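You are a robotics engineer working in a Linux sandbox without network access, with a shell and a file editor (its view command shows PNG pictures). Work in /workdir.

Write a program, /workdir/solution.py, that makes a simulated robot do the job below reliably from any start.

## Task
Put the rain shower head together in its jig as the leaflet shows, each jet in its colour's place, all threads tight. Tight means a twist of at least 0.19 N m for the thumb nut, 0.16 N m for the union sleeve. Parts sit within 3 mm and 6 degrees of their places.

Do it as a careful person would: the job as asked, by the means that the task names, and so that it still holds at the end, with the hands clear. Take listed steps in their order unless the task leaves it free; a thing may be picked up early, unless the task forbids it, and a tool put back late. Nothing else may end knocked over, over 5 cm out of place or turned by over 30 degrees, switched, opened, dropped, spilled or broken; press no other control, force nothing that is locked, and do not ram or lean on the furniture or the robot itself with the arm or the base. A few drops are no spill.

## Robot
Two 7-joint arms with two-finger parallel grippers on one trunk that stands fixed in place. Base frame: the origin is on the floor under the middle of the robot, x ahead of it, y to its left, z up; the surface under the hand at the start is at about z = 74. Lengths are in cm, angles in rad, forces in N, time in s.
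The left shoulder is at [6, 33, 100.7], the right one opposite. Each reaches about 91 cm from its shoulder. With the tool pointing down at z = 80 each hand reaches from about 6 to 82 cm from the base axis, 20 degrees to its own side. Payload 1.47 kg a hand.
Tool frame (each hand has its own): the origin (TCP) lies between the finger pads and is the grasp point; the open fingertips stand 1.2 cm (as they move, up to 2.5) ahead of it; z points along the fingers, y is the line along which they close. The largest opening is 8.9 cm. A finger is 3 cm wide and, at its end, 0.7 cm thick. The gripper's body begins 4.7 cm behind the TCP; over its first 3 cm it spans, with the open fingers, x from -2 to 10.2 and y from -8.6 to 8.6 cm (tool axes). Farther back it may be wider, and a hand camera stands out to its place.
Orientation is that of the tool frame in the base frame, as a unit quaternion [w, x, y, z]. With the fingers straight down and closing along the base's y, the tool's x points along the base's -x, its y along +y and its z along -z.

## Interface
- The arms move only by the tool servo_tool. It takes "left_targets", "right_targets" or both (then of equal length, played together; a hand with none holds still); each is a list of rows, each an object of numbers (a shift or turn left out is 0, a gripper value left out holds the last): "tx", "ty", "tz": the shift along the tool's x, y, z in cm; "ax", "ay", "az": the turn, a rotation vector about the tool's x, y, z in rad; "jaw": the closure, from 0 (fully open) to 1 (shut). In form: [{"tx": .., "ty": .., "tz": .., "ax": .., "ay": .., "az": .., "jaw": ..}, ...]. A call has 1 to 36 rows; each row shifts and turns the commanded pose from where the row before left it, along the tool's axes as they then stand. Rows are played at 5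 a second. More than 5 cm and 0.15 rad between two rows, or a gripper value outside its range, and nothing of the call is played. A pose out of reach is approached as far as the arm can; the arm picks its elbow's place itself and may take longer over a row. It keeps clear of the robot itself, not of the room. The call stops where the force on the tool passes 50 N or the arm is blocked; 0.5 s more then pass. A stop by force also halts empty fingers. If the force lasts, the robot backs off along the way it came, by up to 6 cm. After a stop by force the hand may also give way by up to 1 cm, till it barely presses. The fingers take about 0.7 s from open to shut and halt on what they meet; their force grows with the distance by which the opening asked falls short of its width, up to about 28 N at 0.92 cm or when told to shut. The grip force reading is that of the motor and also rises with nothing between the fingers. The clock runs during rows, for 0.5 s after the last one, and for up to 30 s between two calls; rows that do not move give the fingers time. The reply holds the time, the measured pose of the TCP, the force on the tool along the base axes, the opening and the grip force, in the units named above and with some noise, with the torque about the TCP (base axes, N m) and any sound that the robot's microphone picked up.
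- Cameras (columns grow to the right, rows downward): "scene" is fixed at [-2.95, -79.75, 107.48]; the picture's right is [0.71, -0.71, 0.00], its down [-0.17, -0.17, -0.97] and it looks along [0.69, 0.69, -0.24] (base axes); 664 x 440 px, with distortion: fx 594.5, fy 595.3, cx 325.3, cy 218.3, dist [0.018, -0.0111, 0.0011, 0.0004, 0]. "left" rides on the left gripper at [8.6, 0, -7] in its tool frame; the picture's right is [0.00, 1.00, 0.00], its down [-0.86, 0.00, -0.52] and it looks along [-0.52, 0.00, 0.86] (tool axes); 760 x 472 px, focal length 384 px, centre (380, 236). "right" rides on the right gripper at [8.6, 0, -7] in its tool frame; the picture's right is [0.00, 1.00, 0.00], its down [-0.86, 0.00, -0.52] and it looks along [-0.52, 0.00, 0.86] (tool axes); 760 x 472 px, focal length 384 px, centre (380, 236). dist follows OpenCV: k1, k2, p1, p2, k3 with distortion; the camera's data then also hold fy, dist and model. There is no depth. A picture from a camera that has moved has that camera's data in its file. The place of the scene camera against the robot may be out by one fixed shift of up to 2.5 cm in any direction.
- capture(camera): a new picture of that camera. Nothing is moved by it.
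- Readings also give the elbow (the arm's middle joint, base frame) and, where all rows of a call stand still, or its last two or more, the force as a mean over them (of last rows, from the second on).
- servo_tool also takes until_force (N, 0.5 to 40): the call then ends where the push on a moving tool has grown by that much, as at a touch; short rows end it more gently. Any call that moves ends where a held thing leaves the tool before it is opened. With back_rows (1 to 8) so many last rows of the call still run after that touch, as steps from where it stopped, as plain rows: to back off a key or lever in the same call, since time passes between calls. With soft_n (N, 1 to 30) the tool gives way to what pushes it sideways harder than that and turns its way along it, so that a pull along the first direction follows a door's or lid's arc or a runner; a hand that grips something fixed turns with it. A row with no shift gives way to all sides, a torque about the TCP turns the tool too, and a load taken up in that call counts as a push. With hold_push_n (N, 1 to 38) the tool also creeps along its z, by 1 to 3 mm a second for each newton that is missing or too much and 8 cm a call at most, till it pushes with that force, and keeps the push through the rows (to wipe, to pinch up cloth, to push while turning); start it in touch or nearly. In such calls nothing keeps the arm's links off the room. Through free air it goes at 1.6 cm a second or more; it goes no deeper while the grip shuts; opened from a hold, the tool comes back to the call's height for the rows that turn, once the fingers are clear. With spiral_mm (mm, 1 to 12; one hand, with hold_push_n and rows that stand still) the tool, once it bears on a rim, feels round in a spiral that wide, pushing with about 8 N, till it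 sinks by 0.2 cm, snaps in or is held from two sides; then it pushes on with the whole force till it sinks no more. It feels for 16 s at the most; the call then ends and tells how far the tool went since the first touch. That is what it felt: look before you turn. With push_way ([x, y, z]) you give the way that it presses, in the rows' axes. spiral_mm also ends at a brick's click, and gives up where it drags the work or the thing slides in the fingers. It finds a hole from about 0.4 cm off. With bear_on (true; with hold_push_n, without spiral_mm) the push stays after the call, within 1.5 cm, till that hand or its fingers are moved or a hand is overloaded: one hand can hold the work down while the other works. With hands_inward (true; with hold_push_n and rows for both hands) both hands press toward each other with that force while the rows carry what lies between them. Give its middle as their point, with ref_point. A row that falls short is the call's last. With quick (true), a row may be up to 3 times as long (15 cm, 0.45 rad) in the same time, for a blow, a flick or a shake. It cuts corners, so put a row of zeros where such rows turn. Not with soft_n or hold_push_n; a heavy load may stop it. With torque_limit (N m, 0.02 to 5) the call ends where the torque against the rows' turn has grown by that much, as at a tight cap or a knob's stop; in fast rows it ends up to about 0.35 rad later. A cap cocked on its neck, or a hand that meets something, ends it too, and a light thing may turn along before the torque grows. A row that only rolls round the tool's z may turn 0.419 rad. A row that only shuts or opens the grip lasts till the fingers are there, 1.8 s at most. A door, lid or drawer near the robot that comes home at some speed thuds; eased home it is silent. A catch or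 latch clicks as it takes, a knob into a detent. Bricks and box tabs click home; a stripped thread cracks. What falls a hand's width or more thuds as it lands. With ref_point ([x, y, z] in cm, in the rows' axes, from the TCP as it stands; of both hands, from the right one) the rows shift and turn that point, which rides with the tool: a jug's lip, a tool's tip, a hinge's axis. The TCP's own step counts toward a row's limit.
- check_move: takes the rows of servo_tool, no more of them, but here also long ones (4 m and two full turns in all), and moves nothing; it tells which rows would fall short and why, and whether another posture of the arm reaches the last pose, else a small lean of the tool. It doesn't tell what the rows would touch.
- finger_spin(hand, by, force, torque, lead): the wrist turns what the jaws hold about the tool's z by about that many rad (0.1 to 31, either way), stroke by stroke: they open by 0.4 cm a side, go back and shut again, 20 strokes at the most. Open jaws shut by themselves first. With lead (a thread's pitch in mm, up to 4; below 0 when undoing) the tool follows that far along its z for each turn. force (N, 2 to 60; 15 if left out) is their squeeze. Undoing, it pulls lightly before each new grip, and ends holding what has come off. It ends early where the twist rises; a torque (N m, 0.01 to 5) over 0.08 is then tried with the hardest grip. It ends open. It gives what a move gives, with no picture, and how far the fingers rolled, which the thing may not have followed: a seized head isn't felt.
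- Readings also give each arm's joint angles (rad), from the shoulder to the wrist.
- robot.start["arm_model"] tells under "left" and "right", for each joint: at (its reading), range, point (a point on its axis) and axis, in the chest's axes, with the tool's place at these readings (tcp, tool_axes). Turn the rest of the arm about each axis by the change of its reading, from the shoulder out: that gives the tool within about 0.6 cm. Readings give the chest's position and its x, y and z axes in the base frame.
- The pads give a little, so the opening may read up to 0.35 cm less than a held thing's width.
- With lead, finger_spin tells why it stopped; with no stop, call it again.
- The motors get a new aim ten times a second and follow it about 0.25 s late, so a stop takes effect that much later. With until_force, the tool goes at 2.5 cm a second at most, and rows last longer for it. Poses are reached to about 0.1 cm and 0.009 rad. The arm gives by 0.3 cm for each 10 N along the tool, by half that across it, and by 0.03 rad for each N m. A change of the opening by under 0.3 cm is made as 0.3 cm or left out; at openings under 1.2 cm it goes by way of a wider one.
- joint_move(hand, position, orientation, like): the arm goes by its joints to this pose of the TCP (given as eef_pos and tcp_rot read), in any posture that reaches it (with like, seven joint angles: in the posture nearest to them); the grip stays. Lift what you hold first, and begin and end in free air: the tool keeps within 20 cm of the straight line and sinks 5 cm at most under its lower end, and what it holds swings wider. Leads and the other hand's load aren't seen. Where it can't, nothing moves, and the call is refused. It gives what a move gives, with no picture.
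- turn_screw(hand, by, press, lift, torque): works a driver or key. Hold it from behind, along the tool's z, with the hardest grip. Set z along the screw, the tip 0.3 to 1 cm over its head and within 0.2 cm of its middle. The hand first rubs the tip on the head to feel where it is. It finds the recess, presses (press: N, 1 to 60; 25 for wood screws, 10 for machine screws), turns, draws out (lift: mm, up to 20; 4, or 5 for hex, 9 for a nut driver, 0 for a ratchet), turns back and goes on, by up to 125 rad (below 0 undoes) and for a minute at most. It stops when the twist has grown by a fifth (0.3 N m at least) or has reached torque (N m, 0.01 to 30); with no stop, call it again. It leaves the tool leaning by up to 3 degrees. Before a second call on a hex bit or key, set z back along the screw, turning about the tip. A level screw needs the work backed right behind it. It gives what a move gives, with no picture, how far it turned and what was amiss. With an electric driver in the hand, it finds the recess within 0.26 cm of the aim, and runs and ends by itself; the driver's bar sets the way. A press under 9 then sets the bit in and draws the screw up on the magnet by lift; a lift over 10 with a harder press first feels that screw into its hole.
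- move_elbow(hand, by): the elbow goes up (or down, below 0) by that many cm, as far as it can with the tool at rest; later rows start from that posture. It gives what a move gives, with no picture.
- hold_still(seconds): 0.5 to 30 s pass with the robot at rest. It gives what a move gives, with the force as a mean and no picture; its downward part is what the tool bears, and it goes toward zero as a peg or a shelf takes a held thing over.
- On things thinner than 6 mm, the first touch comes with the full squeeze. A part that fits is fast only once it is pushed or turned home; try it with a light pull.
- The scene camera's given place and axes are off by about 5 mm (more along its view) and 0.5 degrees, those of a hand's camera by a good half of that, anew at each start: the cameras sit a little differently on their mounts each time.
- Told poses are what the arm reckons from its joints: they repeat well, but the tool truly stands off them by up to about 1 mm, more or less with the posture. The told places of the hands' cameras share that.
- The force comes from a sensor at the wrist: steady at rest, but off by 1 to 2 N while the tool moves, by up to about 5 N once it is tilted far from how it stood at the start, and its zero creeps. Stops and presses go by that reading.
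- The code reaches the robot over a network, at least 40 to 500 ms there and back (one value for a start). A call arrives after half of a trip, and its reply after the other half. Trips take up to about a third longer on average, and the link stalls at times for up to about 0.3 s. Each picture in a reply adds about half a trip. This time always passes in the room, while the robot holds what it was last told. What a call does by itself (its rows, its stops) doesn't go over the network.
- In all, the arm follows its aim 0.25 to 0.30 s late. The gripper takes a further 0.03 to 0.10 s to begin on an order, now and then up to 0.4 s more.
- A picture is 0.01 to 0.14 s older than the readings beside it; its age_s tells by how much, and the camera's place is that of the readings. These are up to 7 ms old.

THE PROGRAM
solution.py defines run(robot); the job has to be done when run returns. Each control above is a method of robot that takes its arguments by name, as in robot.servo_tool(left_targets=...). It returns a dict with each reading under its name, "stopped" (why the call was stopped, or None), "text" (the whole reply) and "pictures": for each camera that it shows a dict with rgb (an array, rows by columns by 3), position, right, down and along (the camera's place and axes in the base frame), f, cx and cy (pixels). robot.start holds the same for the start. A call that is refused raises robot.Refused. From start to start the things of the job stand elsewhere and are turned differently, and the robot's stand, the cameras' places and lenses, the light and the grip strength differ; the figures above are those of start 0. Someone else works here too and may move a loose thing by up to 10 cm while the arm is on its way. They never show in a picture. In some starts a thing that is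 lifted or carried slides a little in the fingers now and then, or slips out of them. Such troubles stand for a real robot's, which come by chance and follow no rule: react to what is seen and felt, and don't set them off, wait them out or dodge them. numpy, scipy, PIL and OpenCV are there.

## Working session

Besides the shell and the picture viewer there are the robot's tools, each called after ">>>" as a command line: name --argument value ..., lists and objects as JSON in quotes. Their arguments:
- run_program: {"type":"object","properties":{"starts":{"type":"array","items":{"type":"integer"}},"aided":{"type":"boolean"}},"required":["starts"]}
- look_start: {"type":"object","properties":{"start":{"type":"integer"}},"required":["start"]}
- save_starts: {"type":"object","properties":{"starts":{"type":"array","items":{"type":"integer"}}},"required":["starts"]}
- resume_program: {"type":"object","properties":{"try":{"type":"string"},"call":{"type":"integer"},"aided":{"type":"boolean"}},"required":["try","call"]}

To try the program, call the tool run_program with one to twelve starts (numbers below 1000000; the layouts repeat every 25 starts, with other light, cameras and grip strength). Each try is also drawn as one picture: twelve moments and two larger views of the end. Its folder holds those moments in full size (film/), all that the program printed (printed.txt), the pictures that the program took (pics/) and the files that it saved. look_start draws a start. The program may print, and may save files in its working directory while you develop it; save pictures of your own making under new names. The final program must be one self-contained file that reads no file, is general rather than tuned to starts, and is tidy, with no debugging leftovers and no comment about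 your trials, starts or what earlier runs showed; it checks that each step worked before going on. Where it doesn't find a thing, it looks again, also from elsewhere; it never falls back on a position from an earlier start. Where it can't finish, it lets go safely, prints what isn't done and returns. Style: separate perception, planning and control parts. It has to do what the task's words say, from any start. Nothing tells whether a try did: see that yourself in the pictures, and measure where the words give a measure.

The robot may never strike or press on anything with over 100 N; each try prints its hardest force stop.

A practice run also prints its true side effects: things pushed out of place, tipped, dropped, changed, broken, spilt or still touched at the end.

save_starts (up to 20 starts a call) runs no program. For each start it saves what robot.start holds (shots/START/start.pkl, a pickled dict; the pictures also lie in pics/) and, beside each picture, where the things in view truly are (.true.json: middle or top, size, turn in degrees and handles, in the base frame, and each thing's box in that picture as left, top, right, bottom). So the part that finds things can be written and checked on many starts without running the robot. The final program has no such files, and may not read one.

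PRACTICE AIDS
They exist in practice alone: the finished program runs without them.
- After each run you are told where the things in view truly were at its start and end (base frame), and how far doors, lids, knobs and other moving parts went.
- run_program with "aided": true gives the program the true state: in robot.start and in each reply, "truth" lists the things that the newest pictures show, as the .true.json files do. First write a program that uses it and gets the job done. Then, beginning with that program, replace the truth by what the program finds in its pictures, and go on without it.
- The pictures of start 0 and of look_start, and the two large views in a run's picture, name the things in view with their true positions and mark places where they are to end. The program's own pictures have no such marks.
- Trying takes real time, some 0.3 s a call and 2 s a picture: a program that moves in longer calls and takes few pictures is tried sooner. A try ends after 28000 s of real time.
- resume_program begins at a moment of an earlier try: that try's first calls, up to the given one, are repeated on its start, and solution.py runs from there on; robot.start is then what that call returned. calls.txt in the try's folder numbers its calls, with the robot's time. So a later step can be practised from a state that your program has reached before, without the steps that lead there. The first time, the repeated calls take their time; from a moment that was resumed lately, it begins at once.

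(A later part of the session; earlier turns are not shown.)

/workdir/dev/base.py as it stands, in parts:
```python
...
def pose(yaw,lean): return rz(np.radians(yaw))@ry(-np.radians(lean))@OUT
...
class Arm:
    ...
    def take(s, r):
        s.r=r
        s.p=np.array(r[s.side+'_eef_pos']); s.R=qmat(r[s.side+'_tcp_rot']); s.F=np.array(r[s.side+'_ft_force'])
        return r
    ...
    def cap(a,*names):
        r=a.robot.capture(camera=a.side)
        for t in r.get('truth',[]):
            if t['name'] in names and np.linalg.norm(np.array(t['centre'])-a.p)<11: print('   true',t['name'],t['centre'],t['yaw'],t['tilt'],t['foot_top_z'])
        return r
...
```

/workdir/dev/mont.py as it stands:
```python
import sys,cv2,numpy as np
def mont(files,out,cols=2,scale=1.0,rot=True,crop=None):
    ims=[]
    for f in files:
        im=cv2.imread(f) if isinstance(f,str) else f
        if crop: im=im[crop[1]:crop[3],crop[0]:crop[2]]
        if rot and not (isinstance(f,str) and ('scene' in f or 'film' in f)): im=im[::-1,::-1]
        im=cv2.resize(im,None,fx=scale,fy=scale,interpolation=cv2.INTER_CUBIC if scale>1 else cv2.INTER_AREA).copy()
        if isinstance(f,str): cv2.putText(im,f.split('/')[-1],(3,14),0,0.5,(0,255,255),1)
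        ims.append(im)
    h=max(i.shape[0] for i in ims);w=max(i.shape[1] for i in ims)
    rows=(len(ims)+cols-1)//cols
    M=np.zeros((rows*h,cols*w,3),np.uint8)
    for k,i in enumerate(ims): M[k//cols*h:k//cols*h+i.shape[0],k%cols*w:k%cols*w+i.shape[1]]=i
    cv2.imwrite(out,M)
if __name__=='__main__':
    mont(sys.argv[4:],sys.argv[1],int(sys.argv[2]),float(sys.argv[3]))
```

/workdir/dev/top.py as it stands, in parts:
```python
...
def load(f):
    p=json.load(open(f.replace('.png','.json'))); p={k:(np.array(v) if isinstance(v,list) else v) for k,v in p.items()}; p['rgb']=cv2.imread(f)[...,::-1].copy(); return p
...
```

View /workdir/pics/a.png

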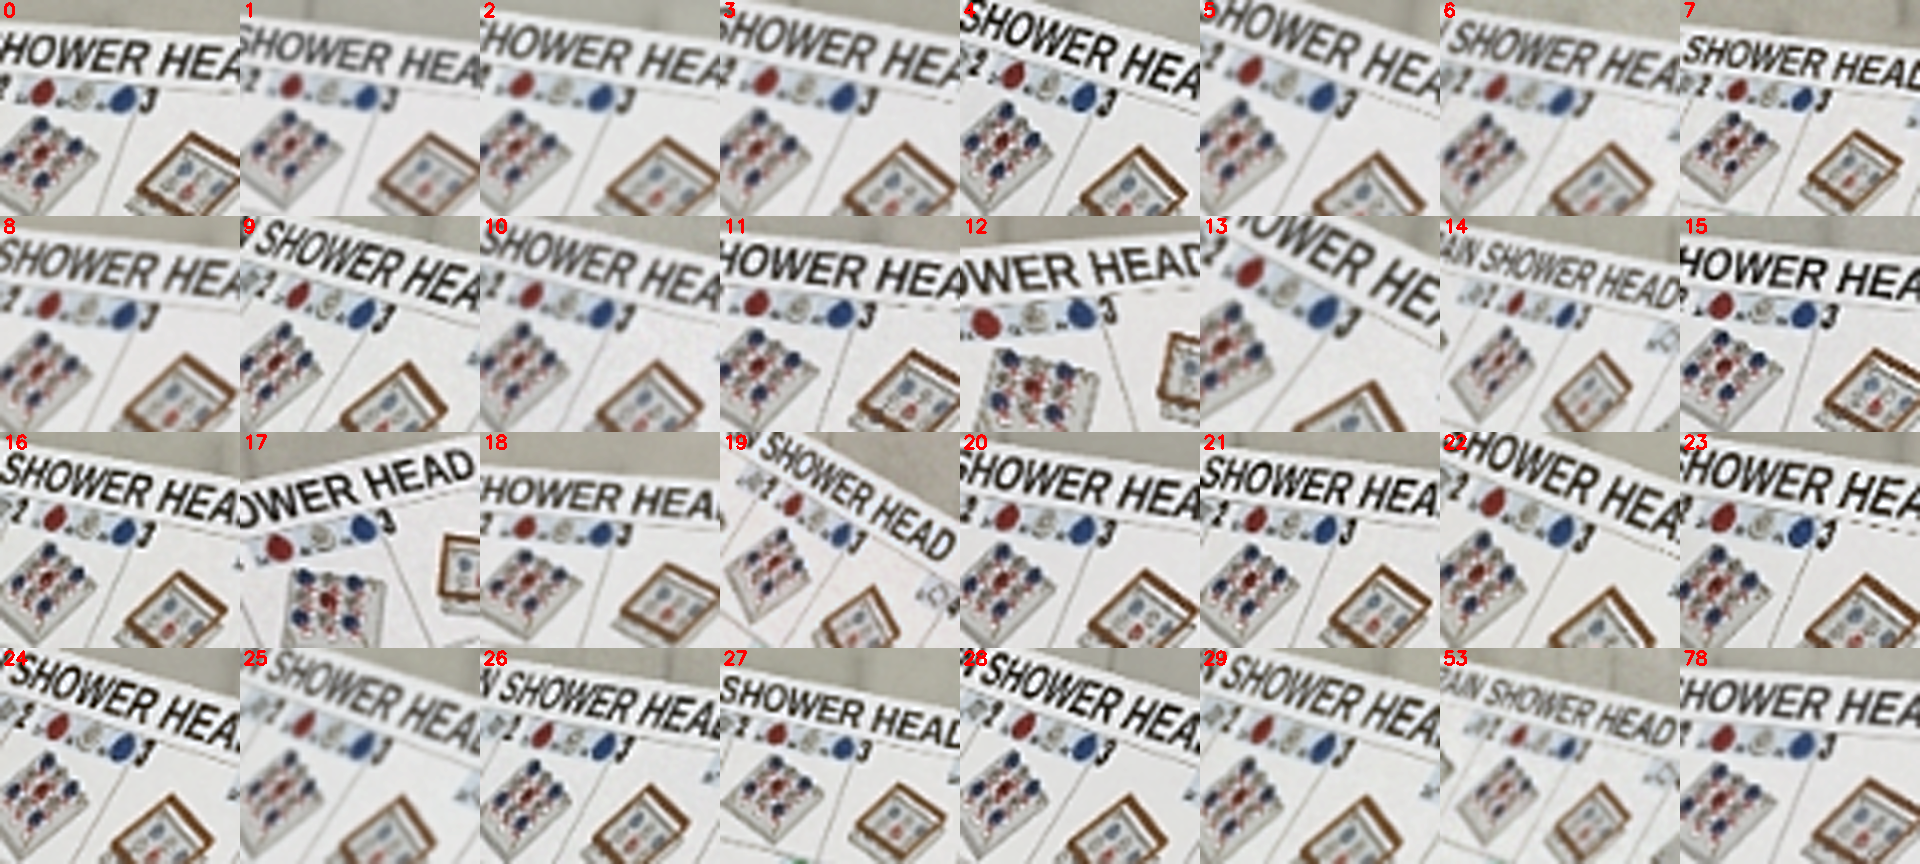

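```bash
cd /workdir && ls runs/013_start0/pics/*.png runs/012_start0/pics/*.png runs/005_start0/pics/*.png runs/006_start0/pics/*.png | tr '\n' ' '; python3 dev/mont.py pics/a.png 3 0.85 $(ls runs/013_start0/pics/*_right.png | tail -15); python3 - <<'E'
import pickle,numpy as np
d=pickle.load(open('/workdir/shots/0/start.pkl','rb'))
print(d.keys())
for s in('left','right'):
    for k,v in d['arm_model'][s].items(): print(s,k,np.round(v,3).tolist())
print({k:v for k,v in d['pictures']['left'].items() if k!='rgb'})
E
```

```text
runs/005_start0/pics/000_left.png runs/005_start0/pics/000_right.png runs/005_start0/pics/000_scene.png runs/005_start0/pics/014_right.png runs/005_start0/pics/019_right.png runs/005_start0/pics/039_right.png runs/005_start0/pics/050_right.png runs/005_start0/pics/058_right.png runs/005_start0/pics/062_right.png runs/005_start0/pics/070_right.png runs/005_start0/pics/089_right.png runs/005_start0/pics/093_right.png runs/005_start0/pics/102_left.png runs/005_start0/pics/106_left.png runs/005_start0/pics/109_left.png runs/005_start0/pics/124_left.png runs/005_start0/pics/127_left.png runs/006_start0/pics/000_left.png runs/006_start0/pics/000_right.png runs/006_start0/pics/000_scene.png runs/006_start0/pics/015_right.png runs/006_start0/pics/024_right.png runs/006_start0/pics/030_right.png runs/006_start0/pics/035_right.png runs/006_start0/pics/044_right.png runs/006_start0/pics/055_right.png runs/006_start0/pics/061_right.png runs/006_start0/pics/066_right.png runs/006_start0/pics/089_right.png runs/006_start0/pics/094_right.png runs/006_start0/pics/108_left.png runs/006_start0/pics/111_left.png runs/006_start0/pics/114_left.png runs/006_start0/pics/123_left.png runs/006_start0/pics/133_right.png runs/006_start0/pics/138_right.png runs/006_start0/pics/140_right.png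 runs/006_start0/pics/143_right.png runs/012_start0/pics/240_right.png runs/012_start0/pics/260_left.png runs/012_start0/pics/262_left.png runs/012_start0/pics/266_left.png runs/012_start0/pics/275_right.png runs/012_start0/pics/281_right.png runs/012_start0/pics/283_right.png runs/012_start0/pics/285_right.png runs/012_start0/pics/294_right.png runs/012_start0/pics/304_right.png runs/012_start0/pics/306_right.png runs/012_start0/pics/309_right.png runs/012_start0/pics/313_right.png runs/012_start0/pics/316_right.png runs/012_start0/pics/319_right.png runs/013_start0/pics/387_right.png runs/013_start0/pics/395_right.png runs/013_start0/pics/416_right.png runs/013_start0/pics/420_right.png runs/013_start0/pics/427_right.png runs/013_start0/pics/444_right.png runs/013_start0/pics/448_right.png runs/013_start0/pics/455_right.png runs/013_start0/pics/469_right.png runs/013_start0/pics/473_right.png runs/013_start0/pics/529_right.png runs/013_start0/pics/545_right.png runs/013_start0/pics/549_right.png runs/013_start0/pics/557_right.png runs/013_start0/pics/560_right.png dict_keys(['stopped', 'text', 't', 'left_eef_pos', 'left_tcp_rot', 'left_ft_force', 'left_torque', 'left_gripper_width', 'left_gripper_force', 'left_joint angles', 'left_elbow', 'right_eef_pos', 'right_tcp_rot', 'right_ft_force', 'right_torque', 'right_gripper_width', 'right_gripper_force', 'right_joint angles', 'right_elbow', 'chest position', 'chest axes', 'pictures', 'arm_model'])
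left at [0.678, -0.309, -0.264, 2.166, -0.083, 1.275, -2.691]
left range [[-3.054, 3.054], [-2.025, 2.059], [-3.054, 3.054], [-0.052, 3.159], [-3.054, 3.054], [-1.658, 3.107], [-3.054, 3.054]]
left point [[6.0, 33.0, 0.0], [6.0, 33.0, 0.0], [-0.93, 38.58, 27.92], [3.69, 36.62, 29.46], [35.5, 21.98, 26.87], [35.5, 21.98, 26.87], [42.34, 18.67, 17.17]]
left axis [[0.0, 0.0, -1.0], [0.627, 0.779, 0.0], [0.237, -0.19, -0.953], [0.412, 0.908, -0.079], [-0.862, 0.416, 0.291], [0.435, 0.901, -0.0], [0.0, 0.0, 1.0]]Traceback (most recent call last):
  File "<stdin>", line 5, in <module>
    return _wrapfunc(a, 'round', decimals=decimals, out=out)
    return _wrapit(obj, method, *args, **kwds)
    result = getattr(arr, method)(*args, **kwds)
numpy._core._exceptions._UFuncOutputCastingError: Cannot cast ufunc 'multiply' output from dtype('float64') to dtype('bool') with casting rule 'same_kind'
```

View /workdir/pics/a.png

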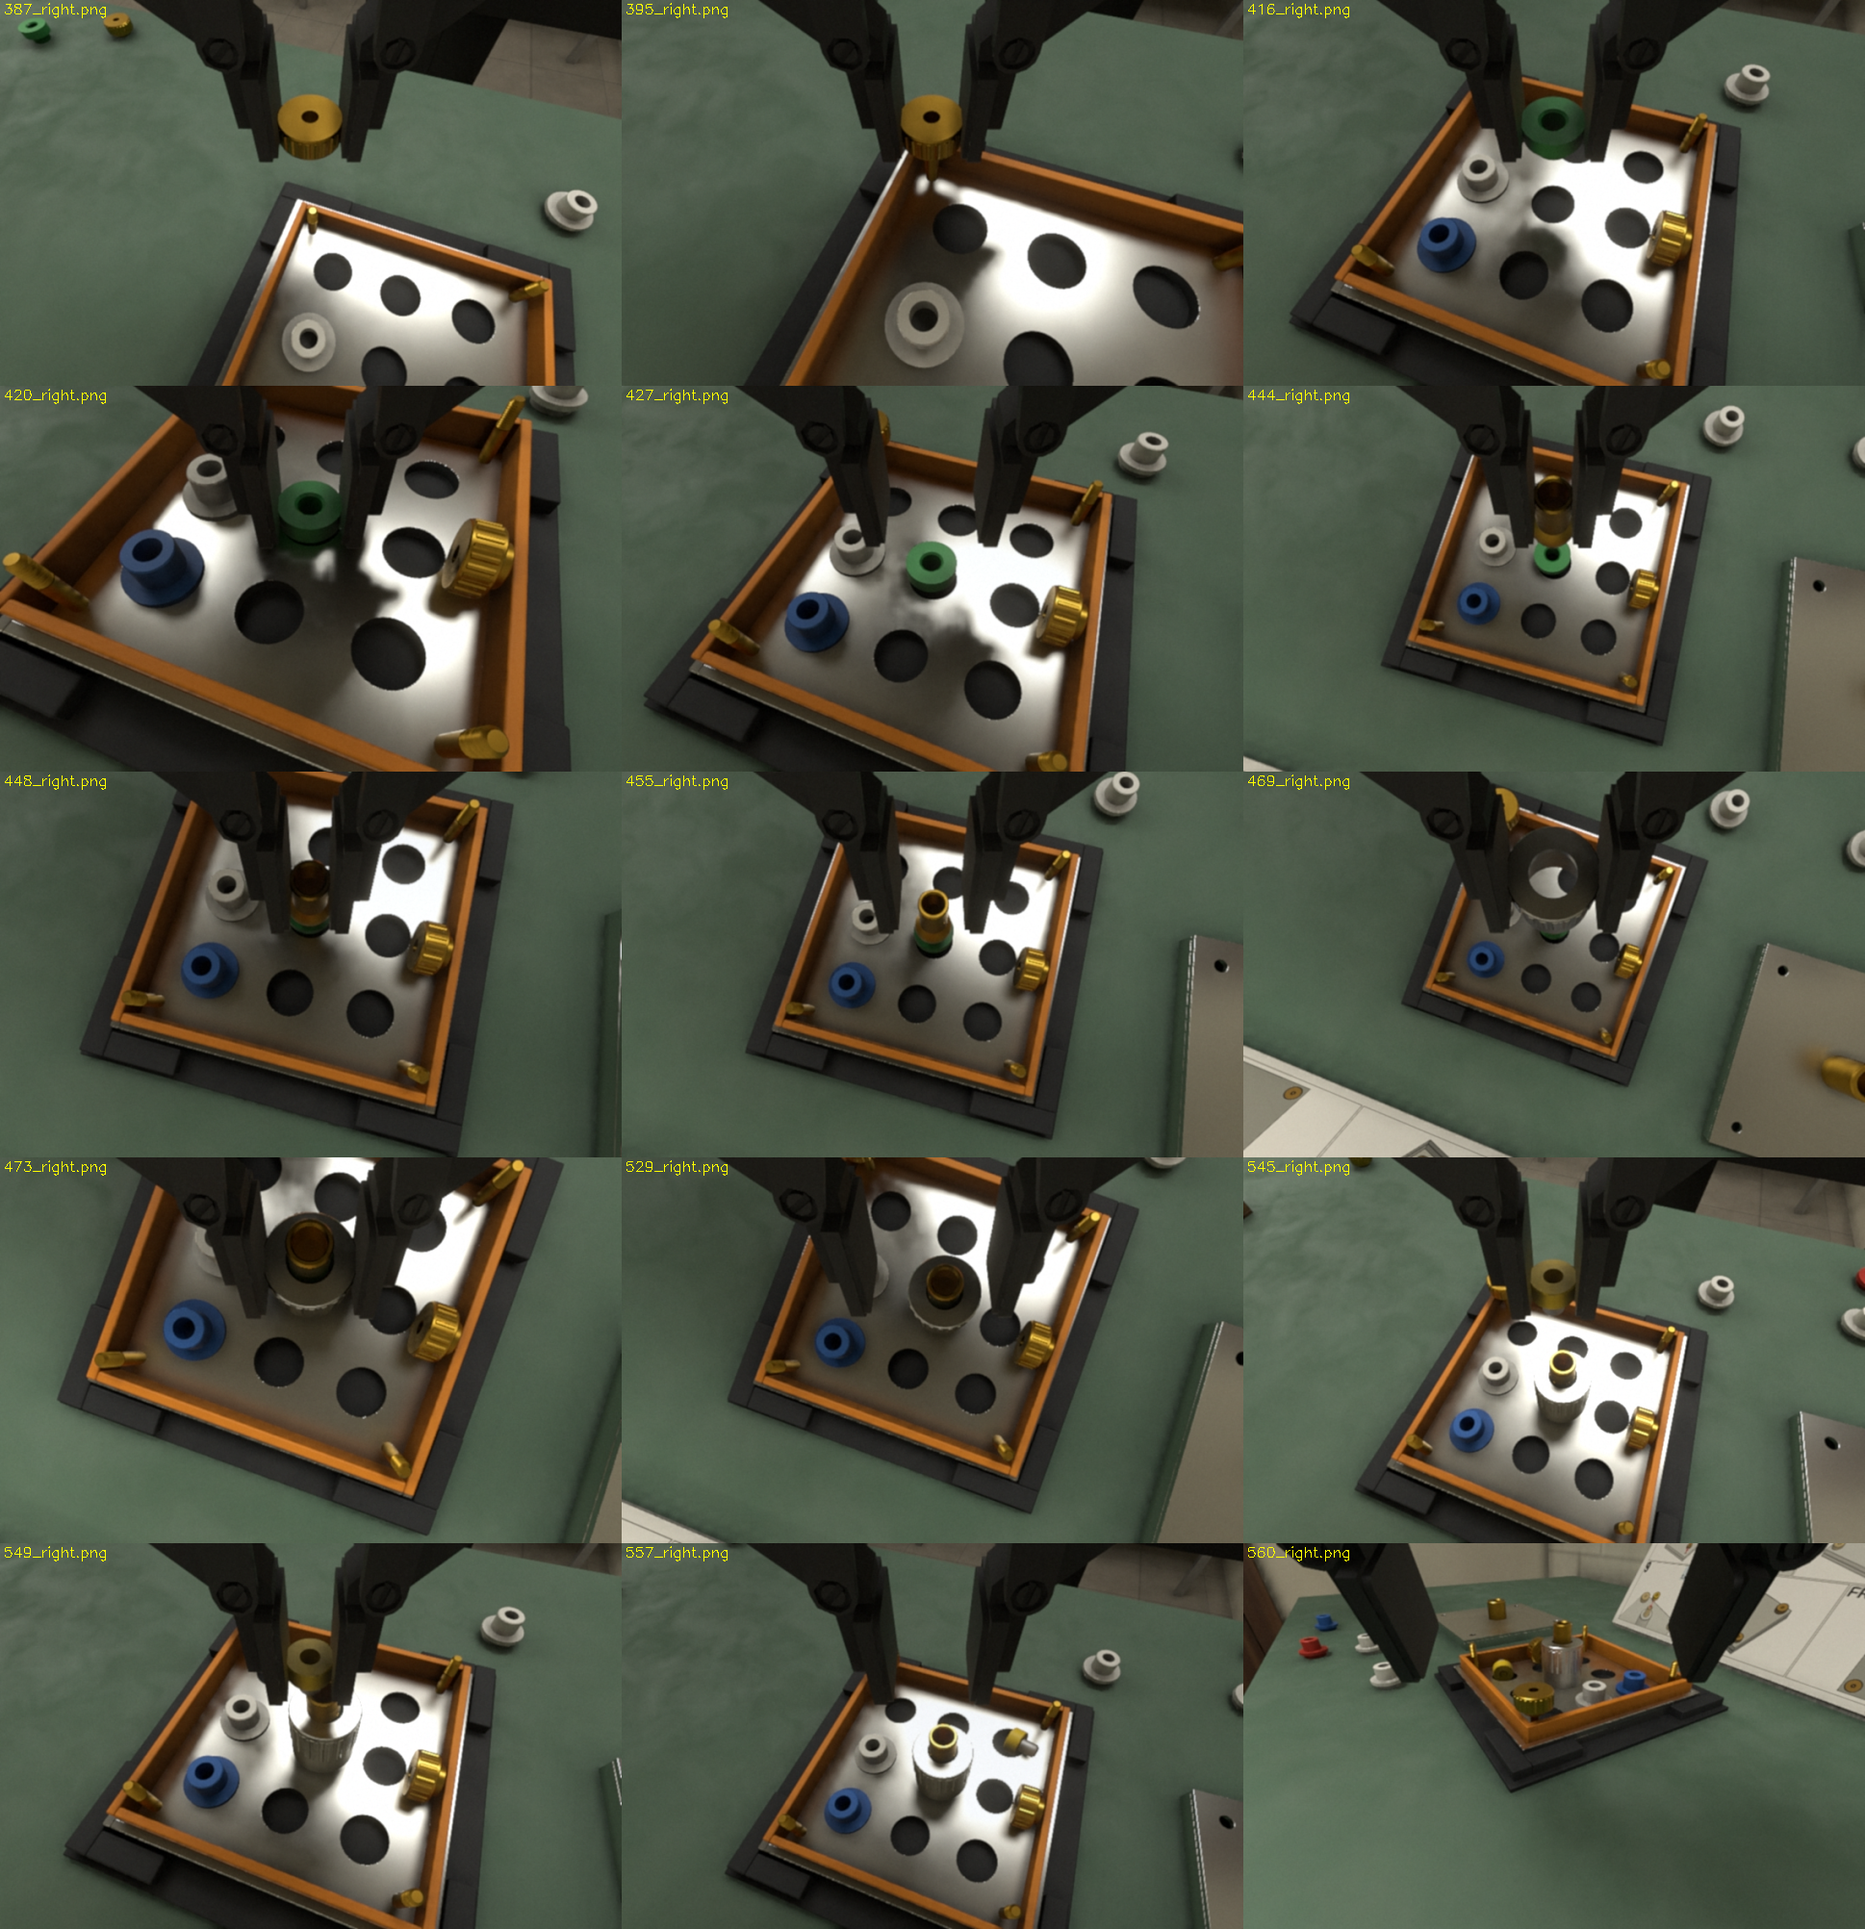

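```bash
cd /workdir && python3 - <<'E'
import pickle,numpy as np,json
d=pickle.load(open('/workdir/shots/0/start.pkl','rb'))
for s in('left','right'):
    for k,v in d['arm_model'][s].items(): print(s,k,v)
print(d['arm_model'].keys())
print({k:v for k,v in d['pictures']['left'].items() if k!='rgb'})
print({k:v for k,v in d['pictures']['scene'].items() if k!='rgb'})
for s in range(25):
    d=pickle.load(open(f'/workdir/shots/{s}/start.pkl','rb'))
    T={}
    for c in ('scene','left','right'):
        for t in json.load(open(f'shots/{s}/pics/000_{c}.true.json'))['things']: T[t['name'],tuple(t['centre'])]=t
    print(s,d['chest position'],d['left_eef_pos'],d['right_eef_pos'],len(T),[(n[:4],c[:2],int(t['yaw'])) for (n,c),t in T.items() if n in('seal frame','back cover')],d['pictures']['left']['f'],d['pictures']['right']['f'])
print(set(n for n,c in T))
E
head -c 1500 runs/013_start0/calls.txt; ls runs/013_start0; tail -60 runs/013_start0/log.txt | cut -c1-260
```

```text
left at [0.67771, -0.30857, -0.26407, 2.16578, -0.08255, 1.27549, -2.69147]
left range [[-3.05433, 3.05433], [-2.02458, 2.05949], [-3.05433, 3.05433], [-0.05236, 3.15905], [-3.05433, 3.05433], [-1.65806, 3.10669], [-3.05433, 3.05433]]
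left point [[6.0, 33.0, 0.0], [6.0, 33.0, 0.0], [-0.93, 38.58, 27.92], [3.69, 36.62, 29.46], [35.5, 21.98, 26.87], [35.5, 21.98, 26.87], [42.34, 18.67, 17.17]]
left axis [[0.0, 0.0, -1.0], [0.627, 0.779, 0.0], [0.2366, -0.1904, -0.9528], [0.4115, 0.908, -0.0793], [-0.8615, 0.4159, 0.2912], [0.4346, 0.9006, -0.0005], [0.0004, 0.0003, 1.0]]
left slides [False, False, False, False, False, False, False]
left tcp [42.33, 18.67, 2.19]
left tool_axes [[-1.0, -0.0006, 0.0004], [-0.0006, 1.0, -0.0003], [-0.0004, -0.0003, -1.0]]
right at [1.45368, -0.35762, -0.90862, 2.16491, -0.29863, 1.21754, -2.45917]
right range [[-3.05433, 3.05433], [-2.02458, 2.05949], [-3.05433, 3.05433], [-0.05236, 3.15905], [-3.05433, 3.05433], [-1.65806, 3.10669], [-3.05433, 3.05433]]
right point [[6.0, -33.0, 0.0], [6.0, -33.0, 0.0], [4.8, -43.18, 27.45], [9.27, -40.67, 28.58], [37.62, -20.53, 23.68], [37.62, -20.53, 23.68], [43.51, -15.74, 13.98]]
right axis [[0.0, 0.0, 1.0], [-0.9931, 0.1169, 0.0], [-0.0409, -0.3476, 0.9368], [-0.5243, 0.8055, 0.276], [0.7277, 0.5922, -0.346], [-0.6312, 0.7756, 0.0], [0.0, 0.0, -1.0]]
right slides [False, False, False, False, False, False, False]
right tcp [43.51, -15.74, -1.0]
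right tool_axes [[-1.0, -0.0007, 0.0], [-0.0007, 1.0, 0.0], [0.0, 0.0, -1.0]]
dict_keys(['left', 'right'])
{'position': array([ 33.71,  18.58, 109.96]), 'right': array([-3.e-04,  1.e+00,  7.e-04]), 'down': array([ 8.559e-01, -1.000e-04,  5.171e-01]), 'along': array([ 5.171e-01,  7.000e-04, -8.559e-01]), 'f': 383.7, 'cx': 380.0, 'cy': 236.0, 'age_s': 0.035}
{'position': array([ -2.95, -79.75, 107.48]), 'right': array([ 0.707 , -0.7072,  0.    ]), 'down': array([-0.1668, -0.1668, -0.9718]), 'along': array([ 0.6873,  0.6871, -0.2359]), 'f': 594.5, 'cx': 325.3, 'cy': 218.3, 'fy': 595.3, 'dist': array([ 0.018 , -0.0111,  0.0011,  0.0004,  0.    ]), 'model': 'radial', 'age_s': 0.042}
0 [0.01, 0.0, 100.71] [42.32, 18.67, 102.89] [43.5, -15.72, 99.7] 16 [('seal', (67.2, -24.9), -94), ('back', (69.6, 21.3), 93)] 383.7 383.7
1 [0.0, -0.01, 100.68] [44.42, 12.97, 105.59] [39.03, -24.86, 106.34] 16 [('seal', (65.4, -28.6), -170), ('back', (67.1, 19.8), -83)] 383.7 383.7
2 [0.02, 0.0, 100.7] [43.56, 30.87, 102.13] [44.63, -11.91, 103.19] 16 [('seal', (75.4, -23.5), 169), ('back', (75.1, 35.3), -44)] 383.7 383.7
3 [0.01, 0.01, 100.7] [43.92, 14.62, 106.46] [43.48, -27.15, 101.36] 16 [('seal', (62.9, -26.4), -95), ('back', (63.5, 25.6), 84)] 383.7 383.7
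4 [0.01, 0.01, 100.7] [42.78, 17.61, 102.95] [43.45, -15.89, 103.23] 16 [('seal', (59.8, -24.2), 177), ('back', (65.1, 28.8), -21)] 383.7 383.7
5 [0.02, -0.01, 100.7] [44.36, 13.21, 102.29] [41.97, -19.44, 106.73] 16 [('seal', (68.2, -31.9), -10), ('back', (81.5, 23.8), 9)] 383.7 383.7
6 [-0.0, 0.01, 100.69] [39.27, 24.56, 104.7] [44.23, -13.57, 98.2] 16 [('seal', (70.6, -15.4), -115), ('back', (79.4, 41.2), 8)] 383.7 383.7
7 [-0.01, -0.01, 100.7] [38.16, 26.22, 105.98] [38.66, -5.93, 107.85] 16 [('seal', (62.6, -18.2), 16), ('back', (65.4, 39.3), -171)] 383.7 383.7
8 [0.0, 0.0, 100.68] [42.76, 17.8, 106.23] [44.17, -13.84, 101.25] 16 [('seal', (64.6, -24.9), -73), ('back', (75.2, 35.5), -95)] 383.7 383.7
9 [0.01, -0.01, 100.69] [43.12, 16.73, 101.25] [44.31, -28.58, 100.55] 16 [('seal', (67.8, -31.5), 87), ('back', (65.1, 28.4), 42)] 383.7 383.7
10 [-0.0, 0.0, 100.7] [37.23, 27.38, 108.77] [38.47, -7.44, 107.95] 16 [('seal', (73.7, -16.7), 11), ('back', (89.1, 42.2), 91)] 383.7 383.7
11 [-0.0, 0.02, 100.68] [44.53, 12.57, 106.13] [42.3, -18.79, 107.17] 16 [('seal', (62.6, -31.4), 88), ('back', (78.2, 34.5), -136)] 383.7 383.7
12 [0.02, 0.02, 100.71] [41.52, 20.44, 107.81] [43.65, -15.42, 104.47] 16 [('seal', (61.3, -15.2), 124), ('back', (75.5, 41.8), 170)] 383.7 383.7
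13 [-0.01, 0.02, 100.7] [51.93, 20.31, 98.2] [36.9, -13.07, 108.22] 16 [('seal', (74.2, -19.5), -64), ('back', (79.0, 50.2), 47)] 383.7 383.7
14 [-0.0, 0.01, 100.7] [42.58, 17.87, 106.72] [41.08, -21.41, 102.92] 16 [('seal', (82.9, -26.4), -46), ('back', (70.1, 24.4), -107)] 383.7 383.7
15 [-0.01, 0.0, 100.7] [42.03, 19.44, 103.51] [42.83, -17.64, 104.03] 16 [('seal', (67.7, -25.9), -91), ('back', (73.1, 35.5), -112)] 383.7 383.7
16 [0.0, 0.0, 100.7] [37.76, 10.31, 108.02] [42.12, -25.93, 101.33] 16 [('seal', (72.3, -32.4), 1), ('back', (76.0, 17.3), -113)] 383.7 383.7
17 [0.01, 0.0, 100.69] [49.29, 11.61, 103.84] [38.33, -25.91, 108.83] 16 [('seal', (75.2, -29.6), -91), ('back', (76.3, 22.7), -2)] 383.7 383.7
18 [0.01, 0.0, 100.69] [41.05, 21.35, 108.8] [45.83, -6.52, 102.93] 16 [('seal', (76.7, -20.1), -81), ('back', (77.2, 44.1), -46)] 383.7 383.7
19 [0.0, 0.0, 100.69] [48.11, 30.16, 103.08] [37.13, -12.47, 108.61] 16 [('seal', (63.5, -17.7), 161), ('back', (63.6, 32.5), 133)] 383.7 383.7
20 [-0.02, -0.03, 100.71] [44.54, 12.46, 99.84] [40.27, -22.78, 108.57] 16 [('seal', (62.3, -22.9), -94), ('back', (58.9, 30.2), -173)] 383.7 383.7
21 [0.01, -0.01, 100.7] [44.03, 14.3, 98.45] [45.42, -21.61, 98.05] 16 [('seal', (64.6, -35.7), -98), ('back', (62.8, 18.0), -94)] 383.7 383.7
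22 [0.02, -0.0, 100.7] [38.17, 8.69, 107.69] [46.11, -32.92, 98.0] 16 [('seal', (68.1, -26.5), -95), ('back', (70.0, 25.1), -152)] 383.7 383.7
23 [0.01, -0.02, 100.68] [43.82, 14.89, 103.05] [41.23, -21.04, 102.1] 16 [('seal', (52.8, -24.0), -87), ('back', (49.1, 35.4), 90)] 383.7 383.7
24 [0.01, 0.01, 100.7] [44.64, 25.17, 102.08] [45.25, -9.7, 103.24] 16 [('seal', (75.0, -19.4), -163), ('back', (72.4, 31.9), 2)] 383.7 383.7
{'massage jet', 'inlet filter', 'back cover', 'mist jet', 'seal frame', 'rain jet', 'ball joint', 'flow limiter', 'thumb nut'}
1 3.2 s servo_tool
2 6.4 s servo_tool
3 9.7 s servo_tool
4 13.2 s servo_tool
5 16.6 s servo_tool
6 19.1 s servo_tool
7 20.4 s servo_tool
8 21.8 s servo_tool
9 23.6 s servo_tool
10 25.5 s servo_tool
11 25.9 s capture
12 28.3 s servo_tool
13 29.8 s servo_tool
14 30.9 s servo_tool
15 33.8 s servo_tool
16 36.2 s servo_tool
17 39.5 s servo_tool
18 39.9 s capture
19 41.1 s servo_tool
20 42.2 s servo_tool
21 43.3 s servo_tool
22 44.4 s servo_tool
23 44.7 s capture
24 47.4 s servo_tool
25 49.1 s servo_tool
26 50.5 s servo_tool
27 50.8 s capture
28 53.9 s servo_tool
29 56.4 s servo_tool
30 57.6 s servo_tool
31 58.9 s servo_tool
32 60.6 s servo_tool
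33 62.5 s servo_tool
34 62.8 s capture
35 65.0 s servo_tool
36 66.5 s servo_tool
37 67.6 s servo_tool
38 68.7 s servo_tool
39 70.5 s servo_tool
40 73.0 s servo_tool
41 76.3 s servo_tool
42 76.6 s capture
43 78.1 s servo_tool
44 79.1 s servo_tool
45 80.2 s servo_tool
46 81.3 s servo_tool
47 81.6 s capture
48 84.3 s servo_tool
49 86.0 s servo_tool
50 88.1 s servo_tool
51 88.5 s capture
52 91.5 s servo_tool
53 93.9 s servo_tool
54 95.4 s servo_tool
55 96.9 s servo_tool
56 98.6 s servo_tool
57 100.5 s servo_tool
58 103.9 s servo_tool
59 105.4 s servo_tool
60 106.9 s servo_tool
61 108.0 s servo_tool
62 109.2 s servo_tool
63 110.3 s servo_tool
64 111.3 s servo_tool
65 112.5 s servo_tool
66 113.5 s servo_tool
67 115.2 s servo_tool
68 115.6 s capture
69 117.5 s servo_tool
70 117.8 s capture
71 119.7 s servo_tool
72 120.0 s capture
73 121.8 s servo_calls.txt
film
film.png
log.txt
pics
printed.txt
solution.py
pull [66.47 -3.3  81.96] [-1.   0.  -0.7]    [('ball joint', [66.5, -3.3, 78.6], -103.0, 7, [76.1, 81.1])]
push 3 {} 1025.5 [66.6, -3.22, 81.28] F [-0.7, -0.2, 2.9] T [0.0, -0.19, 0.02] w 1.56 27.9  {'stops so far': '1, the hardest at 52 N'}
    ['stops so far: 1, the hardest at 52 N'] [-0.83, -0.14, 1.41]
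   true ball joint [66.3, -3.3, 77.8] -103.0 0 [75.5, 80.2]
union sleeve
grip 1039.7 [84.83, -33.97, 78.46] F [-1.3, 0.0, -0.1] T [0.0, -0.18, 0.02] w 3.35 27.9  {'stops so far': '1, the hardest at 52 N'}
lift 1041.5 [84.75, -33.99, 85.93] F [-1.4, -0.1, -0.5] T [0.01, -0.18, 0.02] w 3.35 28.2  {'stops so far': '1, the hardest at 52 N'}
fine 2 [ 0.03 -0.01  0.01]
[66.18 -3.3  82.96]
    []
push 4 {} 1061.1 [66.14, -3.25, 80.01] F [-1.4, 0.0, -1.0] T [0.01, -0.21, 0.02] w 3.35 27.9  {'stops so far': '1, the hardest at 52 N'}
    ['stops so far: 1, the hardest at 52 N'] [-1.29, 0.11, -0.62]
    []
push 16 {'soft_n': 3} 1063.6 [66.38, -3.14, 79.41] F [-4.1, -1.2, 14.8] T [-0.11, -0.14, 0.0] w 3.35 28.2  {'stops so far': '1, the hardest at 52 N'}
    ['stops so far: 1, the hardest at 52 N'] [-4.02, -1.03, 10.74]
push 4 {} 1066.7 [66.28, -3.21, 79.41] F [0.0, 0.6, 4.0] T [0.03, -0.33, 0.01] w 3.35 28.0  {'stops so far': '1, the hardest at 52 N'}
    ['stops so far: 1, the hardest at 52 N'] [-0.33, 0.61, 5.63]
turn0 1079.3 [66.33, -3.65, 79.04] F [-1.0, 0.3, 2.0] T [0.02, -0.08, 0.02] w 3.48 27.8  {'stops so far': '1, the hardest at 52 N'}
    []
turn4 1112.0 [66.33, -3.64, 78.88] F [0.7, -1.1, -0.3] T [-0.06, -0.18, -0.03] w 3.48 28.0  {'stops so far': '1, the hardest at 52 N'}
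    []
turn8 1144.7 [66.37, -3.64, 78.97] F [-0.1, 0.6, 0.6] T [-0.05, -0.14, 0.0] w 3.41 28.1  {'stops so far': '1, the hardest at 52 N'}
    []
turn12 1176.4 [66.35, -3.64, 78.93] F [0.2, 0.1, 0.4] T [-0.03, -0.13, -0.01] w 3.41 27.6  {'stops so far': '1, the hardest at 52 N'}
    []
turn16 1208.4 [66.38, -3.63, 78.95] F [1.0, 0.0, 2.3] T [-0.12, -0.08, 0.0] w 3.35 28.3  {'stops so far': '1, the hardest at 52 N'}
    []
turn20 1240.7 [66.35, -3.64, 79.02] F [-1.2, 1.0, 2.3] T [-0.08, -0.08, 0.03] w 3.43 27.8  {'stops so far': '1, the hardest at 52 N'}
    []
turn24 1273.8 [66.28, -3.64, 78.88] F [-0.7, 1.0, -0.4] T [-0.08, -0.09, 0.02] w 3.48 27.9  {'stops so far': '1, the hardest at 52 N'}
    []
turn28 1305.2 [66.35, -3.67, 78.97] F [0.5, 0.7, 1.0] T [-0.05, -0.12, 0.0] w 3.41 28.4  {'stops so far': '1, the hardest at 52 N'}
    []
turn32 1334.9 [66.32, -3.67, 79.02] F [-0.1, 1.5, 2.1] T [-0.02, -0.14, -0.01] w 3.43 27.8  {'stops so far': '1, the hardest at 52 N'}
    []
turn36 1367.5 [66.3, -3.63, 78.9] F [0.1, 0.8, 0.1] T [-0.1, -0.09, 0.02] w 3.35 28.1  {'stops so far': '1, the hardest at 52 N'}
    []
[-0.05, -0.07, 0.01] [ 0.   1.  -0.1] None    []
[-0.04, -0.1, 0.0] [-0.7  1.2  0.2] None    []
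[-0.1, -0.14, -0.04] [-0.6  0.5  1.1] None    []
[-0.08, -0.13, -0.02] [-0.7  1.2  0.4] None    []
[-0.07, -0.13, -0.04] [-0.8  0.8 -0.3] None    []
[-0.14, -0.12, -0.04] [-0.8  1.1  0. ] None    []
inlet filter
grip 1413.9 [57.21, -54.23, 77.64] F [-0.8, 0.8, -0.1] T [-0.13, -0.11, 0.03] w 1.77 27.8  {'stops so far': '1, the hardest at 52 N'}
lift 1415.8 [57.1, -54.35, 86.0] F [-0.8, 0.6, -1.0] T [-0.08, -0.11, 0.03] w 1.77 27.9  {'stops so far': '1, the hardest at 52 N'}
fine 4 [-0.03  0.05 -0.03]
[66.66 -3.1  87.14]
   true inlet filter [66.6, -3.1, 85.8] -140.0 0 [84.8, 86.8]
    [('inlet filter', [66.7, -3.1, 83.5], -140.0, 1, [82.5, 84.5])]
push 4 {} 1435.7 [66.74, -3.15, 84.48] F [-0.7, 0.7, -0.4] T [-0.08, -0.09, 0.04] w 1.77 28.0  {'stops so far': '1, the hardest at 52 N'}
    ['stops so far: 1, the hardest at 52 N'] [-0.6, 0.87, -0.48]
    [('inlet filter', [66.7, -3.2, 82.1], -138.0, 0, [81.1, 83.1])]
push 16 {'soft_n': 3} 1438.2 [67.03, -3.12, 83.49] F [-1.4, -0.8, 15.2] T [-0.17, -0.07, 0.03] w 1.77 27.6  {'stops so far': '1, the hardest at 52 N'}
    ['stops so far: 1, the hardest at 52 N'] [-1.33, -0.38, 10.21]
   true inlet filter [67.0, -3.1, 81.2] -138.0 3 [80.1, 82.2]
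pull [66.64 -3.18 83.55] [-0.5  0.7  0.7]    [('inlet filter', [66.6, -3.2, 81.2], -138.0, 4, [80.1, 82.3])]
pull [66.68 -3.11 83.85] [-1.   0.9 -0.7]    [('inlet filter', [66.7, -3.1, 81.5], -138.0, 4, [80.4, 82.6])]
push 3 {} 1445.8 [66.78, -3.11, 83.52] F [-0.8, 0.5, 3.8] T [-0.14, -0.12, 0.04] w 1.77 27.8  {'stops so far': '1, the hardest at 52 N'}
    ['stops so far: 1, the hardest at 52 N'] [-0.66, 0.82, 2.34]
```

```bash
cd /workdir && cat dev/base.py > solution.py && cat >> solution.py <<'E'
def both(L,R,pl,Rl,pr,Rr,jaw=None):
    n=max(len(L.rows(pl,Rl)),len(R.rows(pr,Rr)))
    def rows(s,p,Q):
        p=np.array(p,float); rv=Rot.from_matrix(s.R.T@Q).as_rotvec(); out=[]
        for i in range(n):
            t=(s.R@Rot.from_rotvec(rv*i/n).as_matrix()).T@(p-s.p)/n
            out.append(dict(zip(['tx','ty','tz','ax','ay','az'],map(float,[*t,*(rv/n)]))))
            if jaw is not None: out[-1]['jaw']=jaw
        return out
    r=L.robot.servo_tool(left_targets=rows(L,pl,Rl),right_targets=rows(R,pr,Rr)); L.take(r);R.take(r)
    print(r['t'],r['stopped'],L.p-pl,R.p-pr,r['left_joint angles'],r['right_joint angles'])
def run(robot):
    sys.stdout=open('log.txt','w',buffering=1)
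    print(time.time())
    L,R=Arm(robot,'left'),Arm(robot,'right'); T=[]
    both(L,R,[44,35,102],pose(-90,0),[44,-35,102],pose(90,0),jaw=1)
    for x,y,yaw in ((42,20,0),(44,46,0),(70,46,0),(66,20,0)):
        both(L,R,[x,y,101],pose(yaw,30),[x,-y,101],pose(-yaw,30))
        for a in (L,R):
            r=a.cap(); T.append(r.get('truth'))
    pickle.dump(T,open('truth.pkl','wb'))
    print(time.time())
E
```

```text
(no output)
```

>>> run_program --starts '[100,101,102,103]' --aided true

```text
start 100: the program ran to its end; ended at 20 s after 13 calls; force stops 0; side effects: none; picture: runs/014_start100/film.png
truly, at the start (base frame, cm): rain jet middle [47.2, 32.6, 75.0], turned -116.0 degrees; mist jet middle [47.0, 2.6, 75.0], turned 56.0 degrees; rain jet middle [52.9, -0.2, 75.0], turned -140.0 degrees; mist jet middle [52.8, 6.8, 75.0], turned 92.0 degrees; massage jet middle [46.2, 20.0, 75.0], turned 33.0 degrees; mist jet middle [52.0, 18.3, 75.0], turned -176.0 degrees; rain jet middle [56.9, 29.4, 75.0], turned -160.0 degrees; mist jet middle [60.8, 42.0, 75.0], turned -113.0 degrees; rain jet middle [53.3, 23.7, 75.0], turned 150.0 degrees; seal frame middle [67.2, -24.9, 74.8], turned -94.0 degrees; back cover middle [69.6, 21.3, 75.9], turned 93.0 degrees; flow limiter middle [49.1, -43.5, 74.8], turned -130.0 degrees; ball joint middle [79.3, -22.9, 76.3], turned -105.0 degrees; inlet filter middle [57.2, -54.3, 75.0], turned -144.0 degrees; thumb nut middle [45.3, -36.3, 74.8], turned -9.0 degrees; thumb nut middle [48.5, -30.9, 74.8], turned -112.0 degrees
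truly, at the end (base frame, cm): rain jet middle [47.2, 32.6, 75.0], turned -116.0 degrees; mist jet middle [47.0, 2.6, 75.0], turned 56.0 degrees; rain jet middle [52.9, -0.2, 75.0], turned -140.0 degrees; mist jet middle [52.8, 6.8, 75.0], turned 92.0 degrees; massage jet middle [46.2, 20.0, 75.0], turned 33.0 degrees; mist jet middle [52.0, 18.3, 75.0], turned -176.0 degrees; rain jet middle [56.9, 29.4, 75.0], turned -160.0 degrees; mist jet middle [60.8, 42.0, 75.0], turned -113.0 degrees; rain jet middle [53.3, 23.7, 75.0], turned 150.0 degrees; seal frame middle [67.2, -24.9, 74.8], turned -94.0 degrees; back cover middle [69.6, 21.3, 75.9], turned 93.0 degrees; flow limiter middle [49.1, -43.5, 74.8], turned -130.0 degrees; ball joint middle [79.3, -22.9, 76.3], turned -105.0 degrees; inlet filter middle [57.2, -54.3, 75.0], turned -144.0 degrees; thumb nut middle [45.3, -36.3, 74.8], turned -9.0 degrees; thumb nut middle [48.5, -30.9, 74.8], turned -112.0 degrees

start 101: the program ran to its end; ended at 22 s after 13 calls; force stops 0; side effects: none; picture: runs/014_start101/film.png
truly, at the start (base frame, cm): rain jet middle [74.2, 5.6, 75.0], turned -93.0 degrees; mist jet middle [54.8, 30.8, 75.0], turned 106.0 degrees; rain jet middle [44.8, -39.4, 75.0], turned -173.0 degrees; mist jet middle [45.7, 10.8, 75.0], turned -46.0 degrees; massage jet middle [52.4, 23.3, 75.0], turned 102.0 degrees; mist jet middle [52.3, -14.0, 75.0], turned -163.0 degrees; rain jet middle [46.2, -9.6, 75.0], turned 66.0 degrees; mist jet middle [46.4, 19.2, 75.0], turned -10.0 degrees; rain jet middle [48.6, -21.5, 75.0], turned 92.0 degrees; seal frame middle [65.4, -28.6, 74.8], turned -170.0 degrees; back cover middle [67.1, 19.8, 75.9], turned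 -83.0 degrees; flow limiter middle [53.3, -56.8, 74.8], turned -138.0 degrees; ball joint middle [53.4, -37.9, 76.3], turned 135.0 degrees; inlet filter middle [78.2, -26.4, 75.0], turned 31.0 degrees; thumb nut middle [65.4, -41.5, 74.8], turned -166.0 degrees; thumb nut middle [50.7, -27.9, 74.8], turned 4.0 degrees
truly, at the end (base frame, cm): rain jet middle [74.2, 5.6, 75.0], turned -93.0 degrees; mist jet middle [54.8, 30.8, 75.0], turned 106.0 degrees; rain jet middle [44.8, -39.4, 75.0], turned -173.0 degrees; mist jet middle [45.7, 10.8, 75.0], turned -46.0 degrees; massage jet middle [52.4, 23.3, 75.0], turned 102.0 degrees; mist jet middle [52.3, -14.0, 75.0], turned -163.0 degrees; rain jet middle [46.2, -9.6, 75.0], turned 66.0 degrees; mist jet middle [46.4, 19.2, 75.0], turned -10.0 degrees; rain jet middle [48.6, -21.5, 75.0], turned 92.0 degrees; seal frame middle [65.4, -28.6, 74.8], turned -170.0 degrees; back cover middle [67.1, 19.8, 75.9], turned -83.0 degrees; flow limiter middle [53.3, -56.8, 74.8], turned -138.0 degrees; ball joint middle [53.4, -37.9, 76.3], turned 135.0 degrees; inlet filter middle [78.2, -26.4, 75.0], turned 31.0 degrees; thumb nut middle [65.4, -41.5, 74.8], turned -166.0 degrees; thumb nut middle [50.7, -27.9, 74.8], turned 4.0 degrees

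start 102: the program ran to its end; ended at 22 s after 13 calls; force stops 0; side effects: none; picture: runs/014_start102/film.png
truly, at the start (base frame, cm): rain jet middle [51.5, 22.2, 75.0], turned 81.0 degrees; mist jet middle [55.5, 15.9, 75.0], turned -133.0 degrees; rain jet middle [55.6, 7.1, 75.0], turned -60.0 degrees; mist jet middle [60.0, 38.0, 75.0], turned -105.0 degrees; massage jet middle [51.7, 56.5, 75.0], turned -124.0 degrees; mist jet middle [52.0, -15.5, 75.0], turned 140.0 degrees; rain jet middle [49.5, 15.1, 75.0], turned -56.0 degrees; mist jet middle [55.2, 49.9, 75.0], turned -166.0 degrees; rain jet middle [85.6, -5.4, 75.0], turned 108.0 degrees; seal frame middle [75.4, -23.5, 74.8], turned 169.0 degrees; back cover middle [75.1, 35.3, 75.9], turned -44.0 degrees; flow limiter middle [59.6, -26.7, 74.8], turned 105.0 degrees; ball joint middle [61.6, -9.0, 76.3], turned -173.0 degrees; inlet filter middle [51.3, -5.2, 75.0], turned 102.0 degrees; thumb nut middle [55.2, -21.4, 74.8], turned 90.0 degrees; thumb nut middle [57.8, -2.5, 74.8], turned -115.0 degrees
truly, at the end (base frame, cm): rain jet middle [51.5, 22.2, 75.0], turned 81.0 degrees; mist jet middle [55.5, 15.9, 75.0], turned -133.0 degrees; rain jet middle [55.6, 7.1, 75.0], turned -60.0 degrees; mist jet middle [60.0, 38.0, 75.0], turned -105.0 degrees; massage jet middle [51.7, 56.5, 75.0], turned -124.0 degrees; mist jet middle [52.0, -15.5, 75.0], turned 140.0 degrees; rain jet middle [49.5, 15.1, 75.0], turned -56.0 degrees; mist jet middle [55.2, 49.9, 75.0], turned -166.0 degrees; rain jet middle [85.6, -5.4, 75.0], turned 108.0 degrees; seal frame middle [75.4, -23.5, 74.8], turned 169.0 degrees; back cover middle [75.1, 35.3, 75.9], turned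 -44.0 degrees; flow limiter middle [59.6, -26.7, 74.8], turned 105.0 degrees; ball joint middle [61.6, -9.0, 76.3], turned -173.0 degrees; inlet filter middle [51.3, -5.2, 75.0], turned 102.0 degrees; thumb nut middle [55.2, -21.4, 74.8], turned 90.0 degrees; thumb nut middle [57.8, -2.5, 74.8], turned -115.0 degrees

start 103: the program ran to its end; ended at 14 s after 13 calls; force stops 0; side effects: none; picture: runs/014_start103/film.png
truly, at the start (base frame, cm): rain jet middle [49.9, 25.9, 75.0], turned 66.0 degrees; mist jet middle [49.8, 32.6, 75.0], turned -87.0 degrees; rain jet middle [43.5, -5.2, 75.0], turned 165.0 degrees; mist jet middle [46.3, 4.6, 75.0], turned -82.0 degrees; massage jet middle [46.9, 13.7, 75.0], turned -37.0 degrees; mist jet middle [47.6, 20.0, 75.0], turned -96.0 degrees; rain jet middle [55.7, 44.6, 75.0], turned 17.0 degrees; mist jet middle [40.9, 29.5, 75.0], turned 50.0 degrees; rain jet middle [58.0, -12.0, 75.0], turned -170.0 degrees; seal frame middle [62.9, -26.4, 74.8], turned -95.0 degrees; back cover middle [63.5, 25.6, 75.9], turned 84.0 degrees; flow limiter middle [50.7, -18.6, 74.8], turned -171.0 degrees; ball joint middle [66.3, -50.3, 75.0], turned 176.0 degrees; inlet filter middle [42.0, -31.4, 75.0], turned -110.0 degrees; thumb nut middle [69.4, -13.7, 74.8], turned 147.0 degrees; thumb nut middle [48.6, -6.4, 74.8], turned -48.0 degrees
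truly, at the end (base frame, cm): rain jet middle [49.9, 25.9, 75.0], turned 66.0 degrees; mist jet middle [49.8, 32.6, 75.0], turned -87.0 degrees; rain jet middle [43.5, -5.2, 75.0], turned 165.0 degrees; mist jet middle [46.3, 4.6, 75.0], turned -82.0 degrees; massage jet middle [46.9, 13.7, 75.0], turned -37.0 degrees; mist jet middle [47.6, 20.0, 75.0], turned -96.0 degrees; rain jet middle [55.7, 44.6, 75.0], turned 17.0 degrees; mist jet middle [40.9, 29.5, 75.0], turned 50.0 degrees; rain jet middle [58.0, -12.0, 75.0], turned -170.0 degrees; seal frame middle [62.9, -26.4, 74.8], turned -95.0 degrees; back cover middle [63.5, 25.6, 75.9], turned 84.0 degrees; flow limiter middle [50.7, -18.6, 74.8], turned -171.0 degrees; ball joint middle [66.3, -50.3, 75.0], turned 176.0 degrees; inlet filter middle [42.0, -31.4, 75.0], turned -110.0 degrees; thumb nut middle [69.4, -13.7, 74.8], turned 147.0 degrees; thumb nut middle [48.6, -6.4, 74.8], turned -48.0 degrees
```

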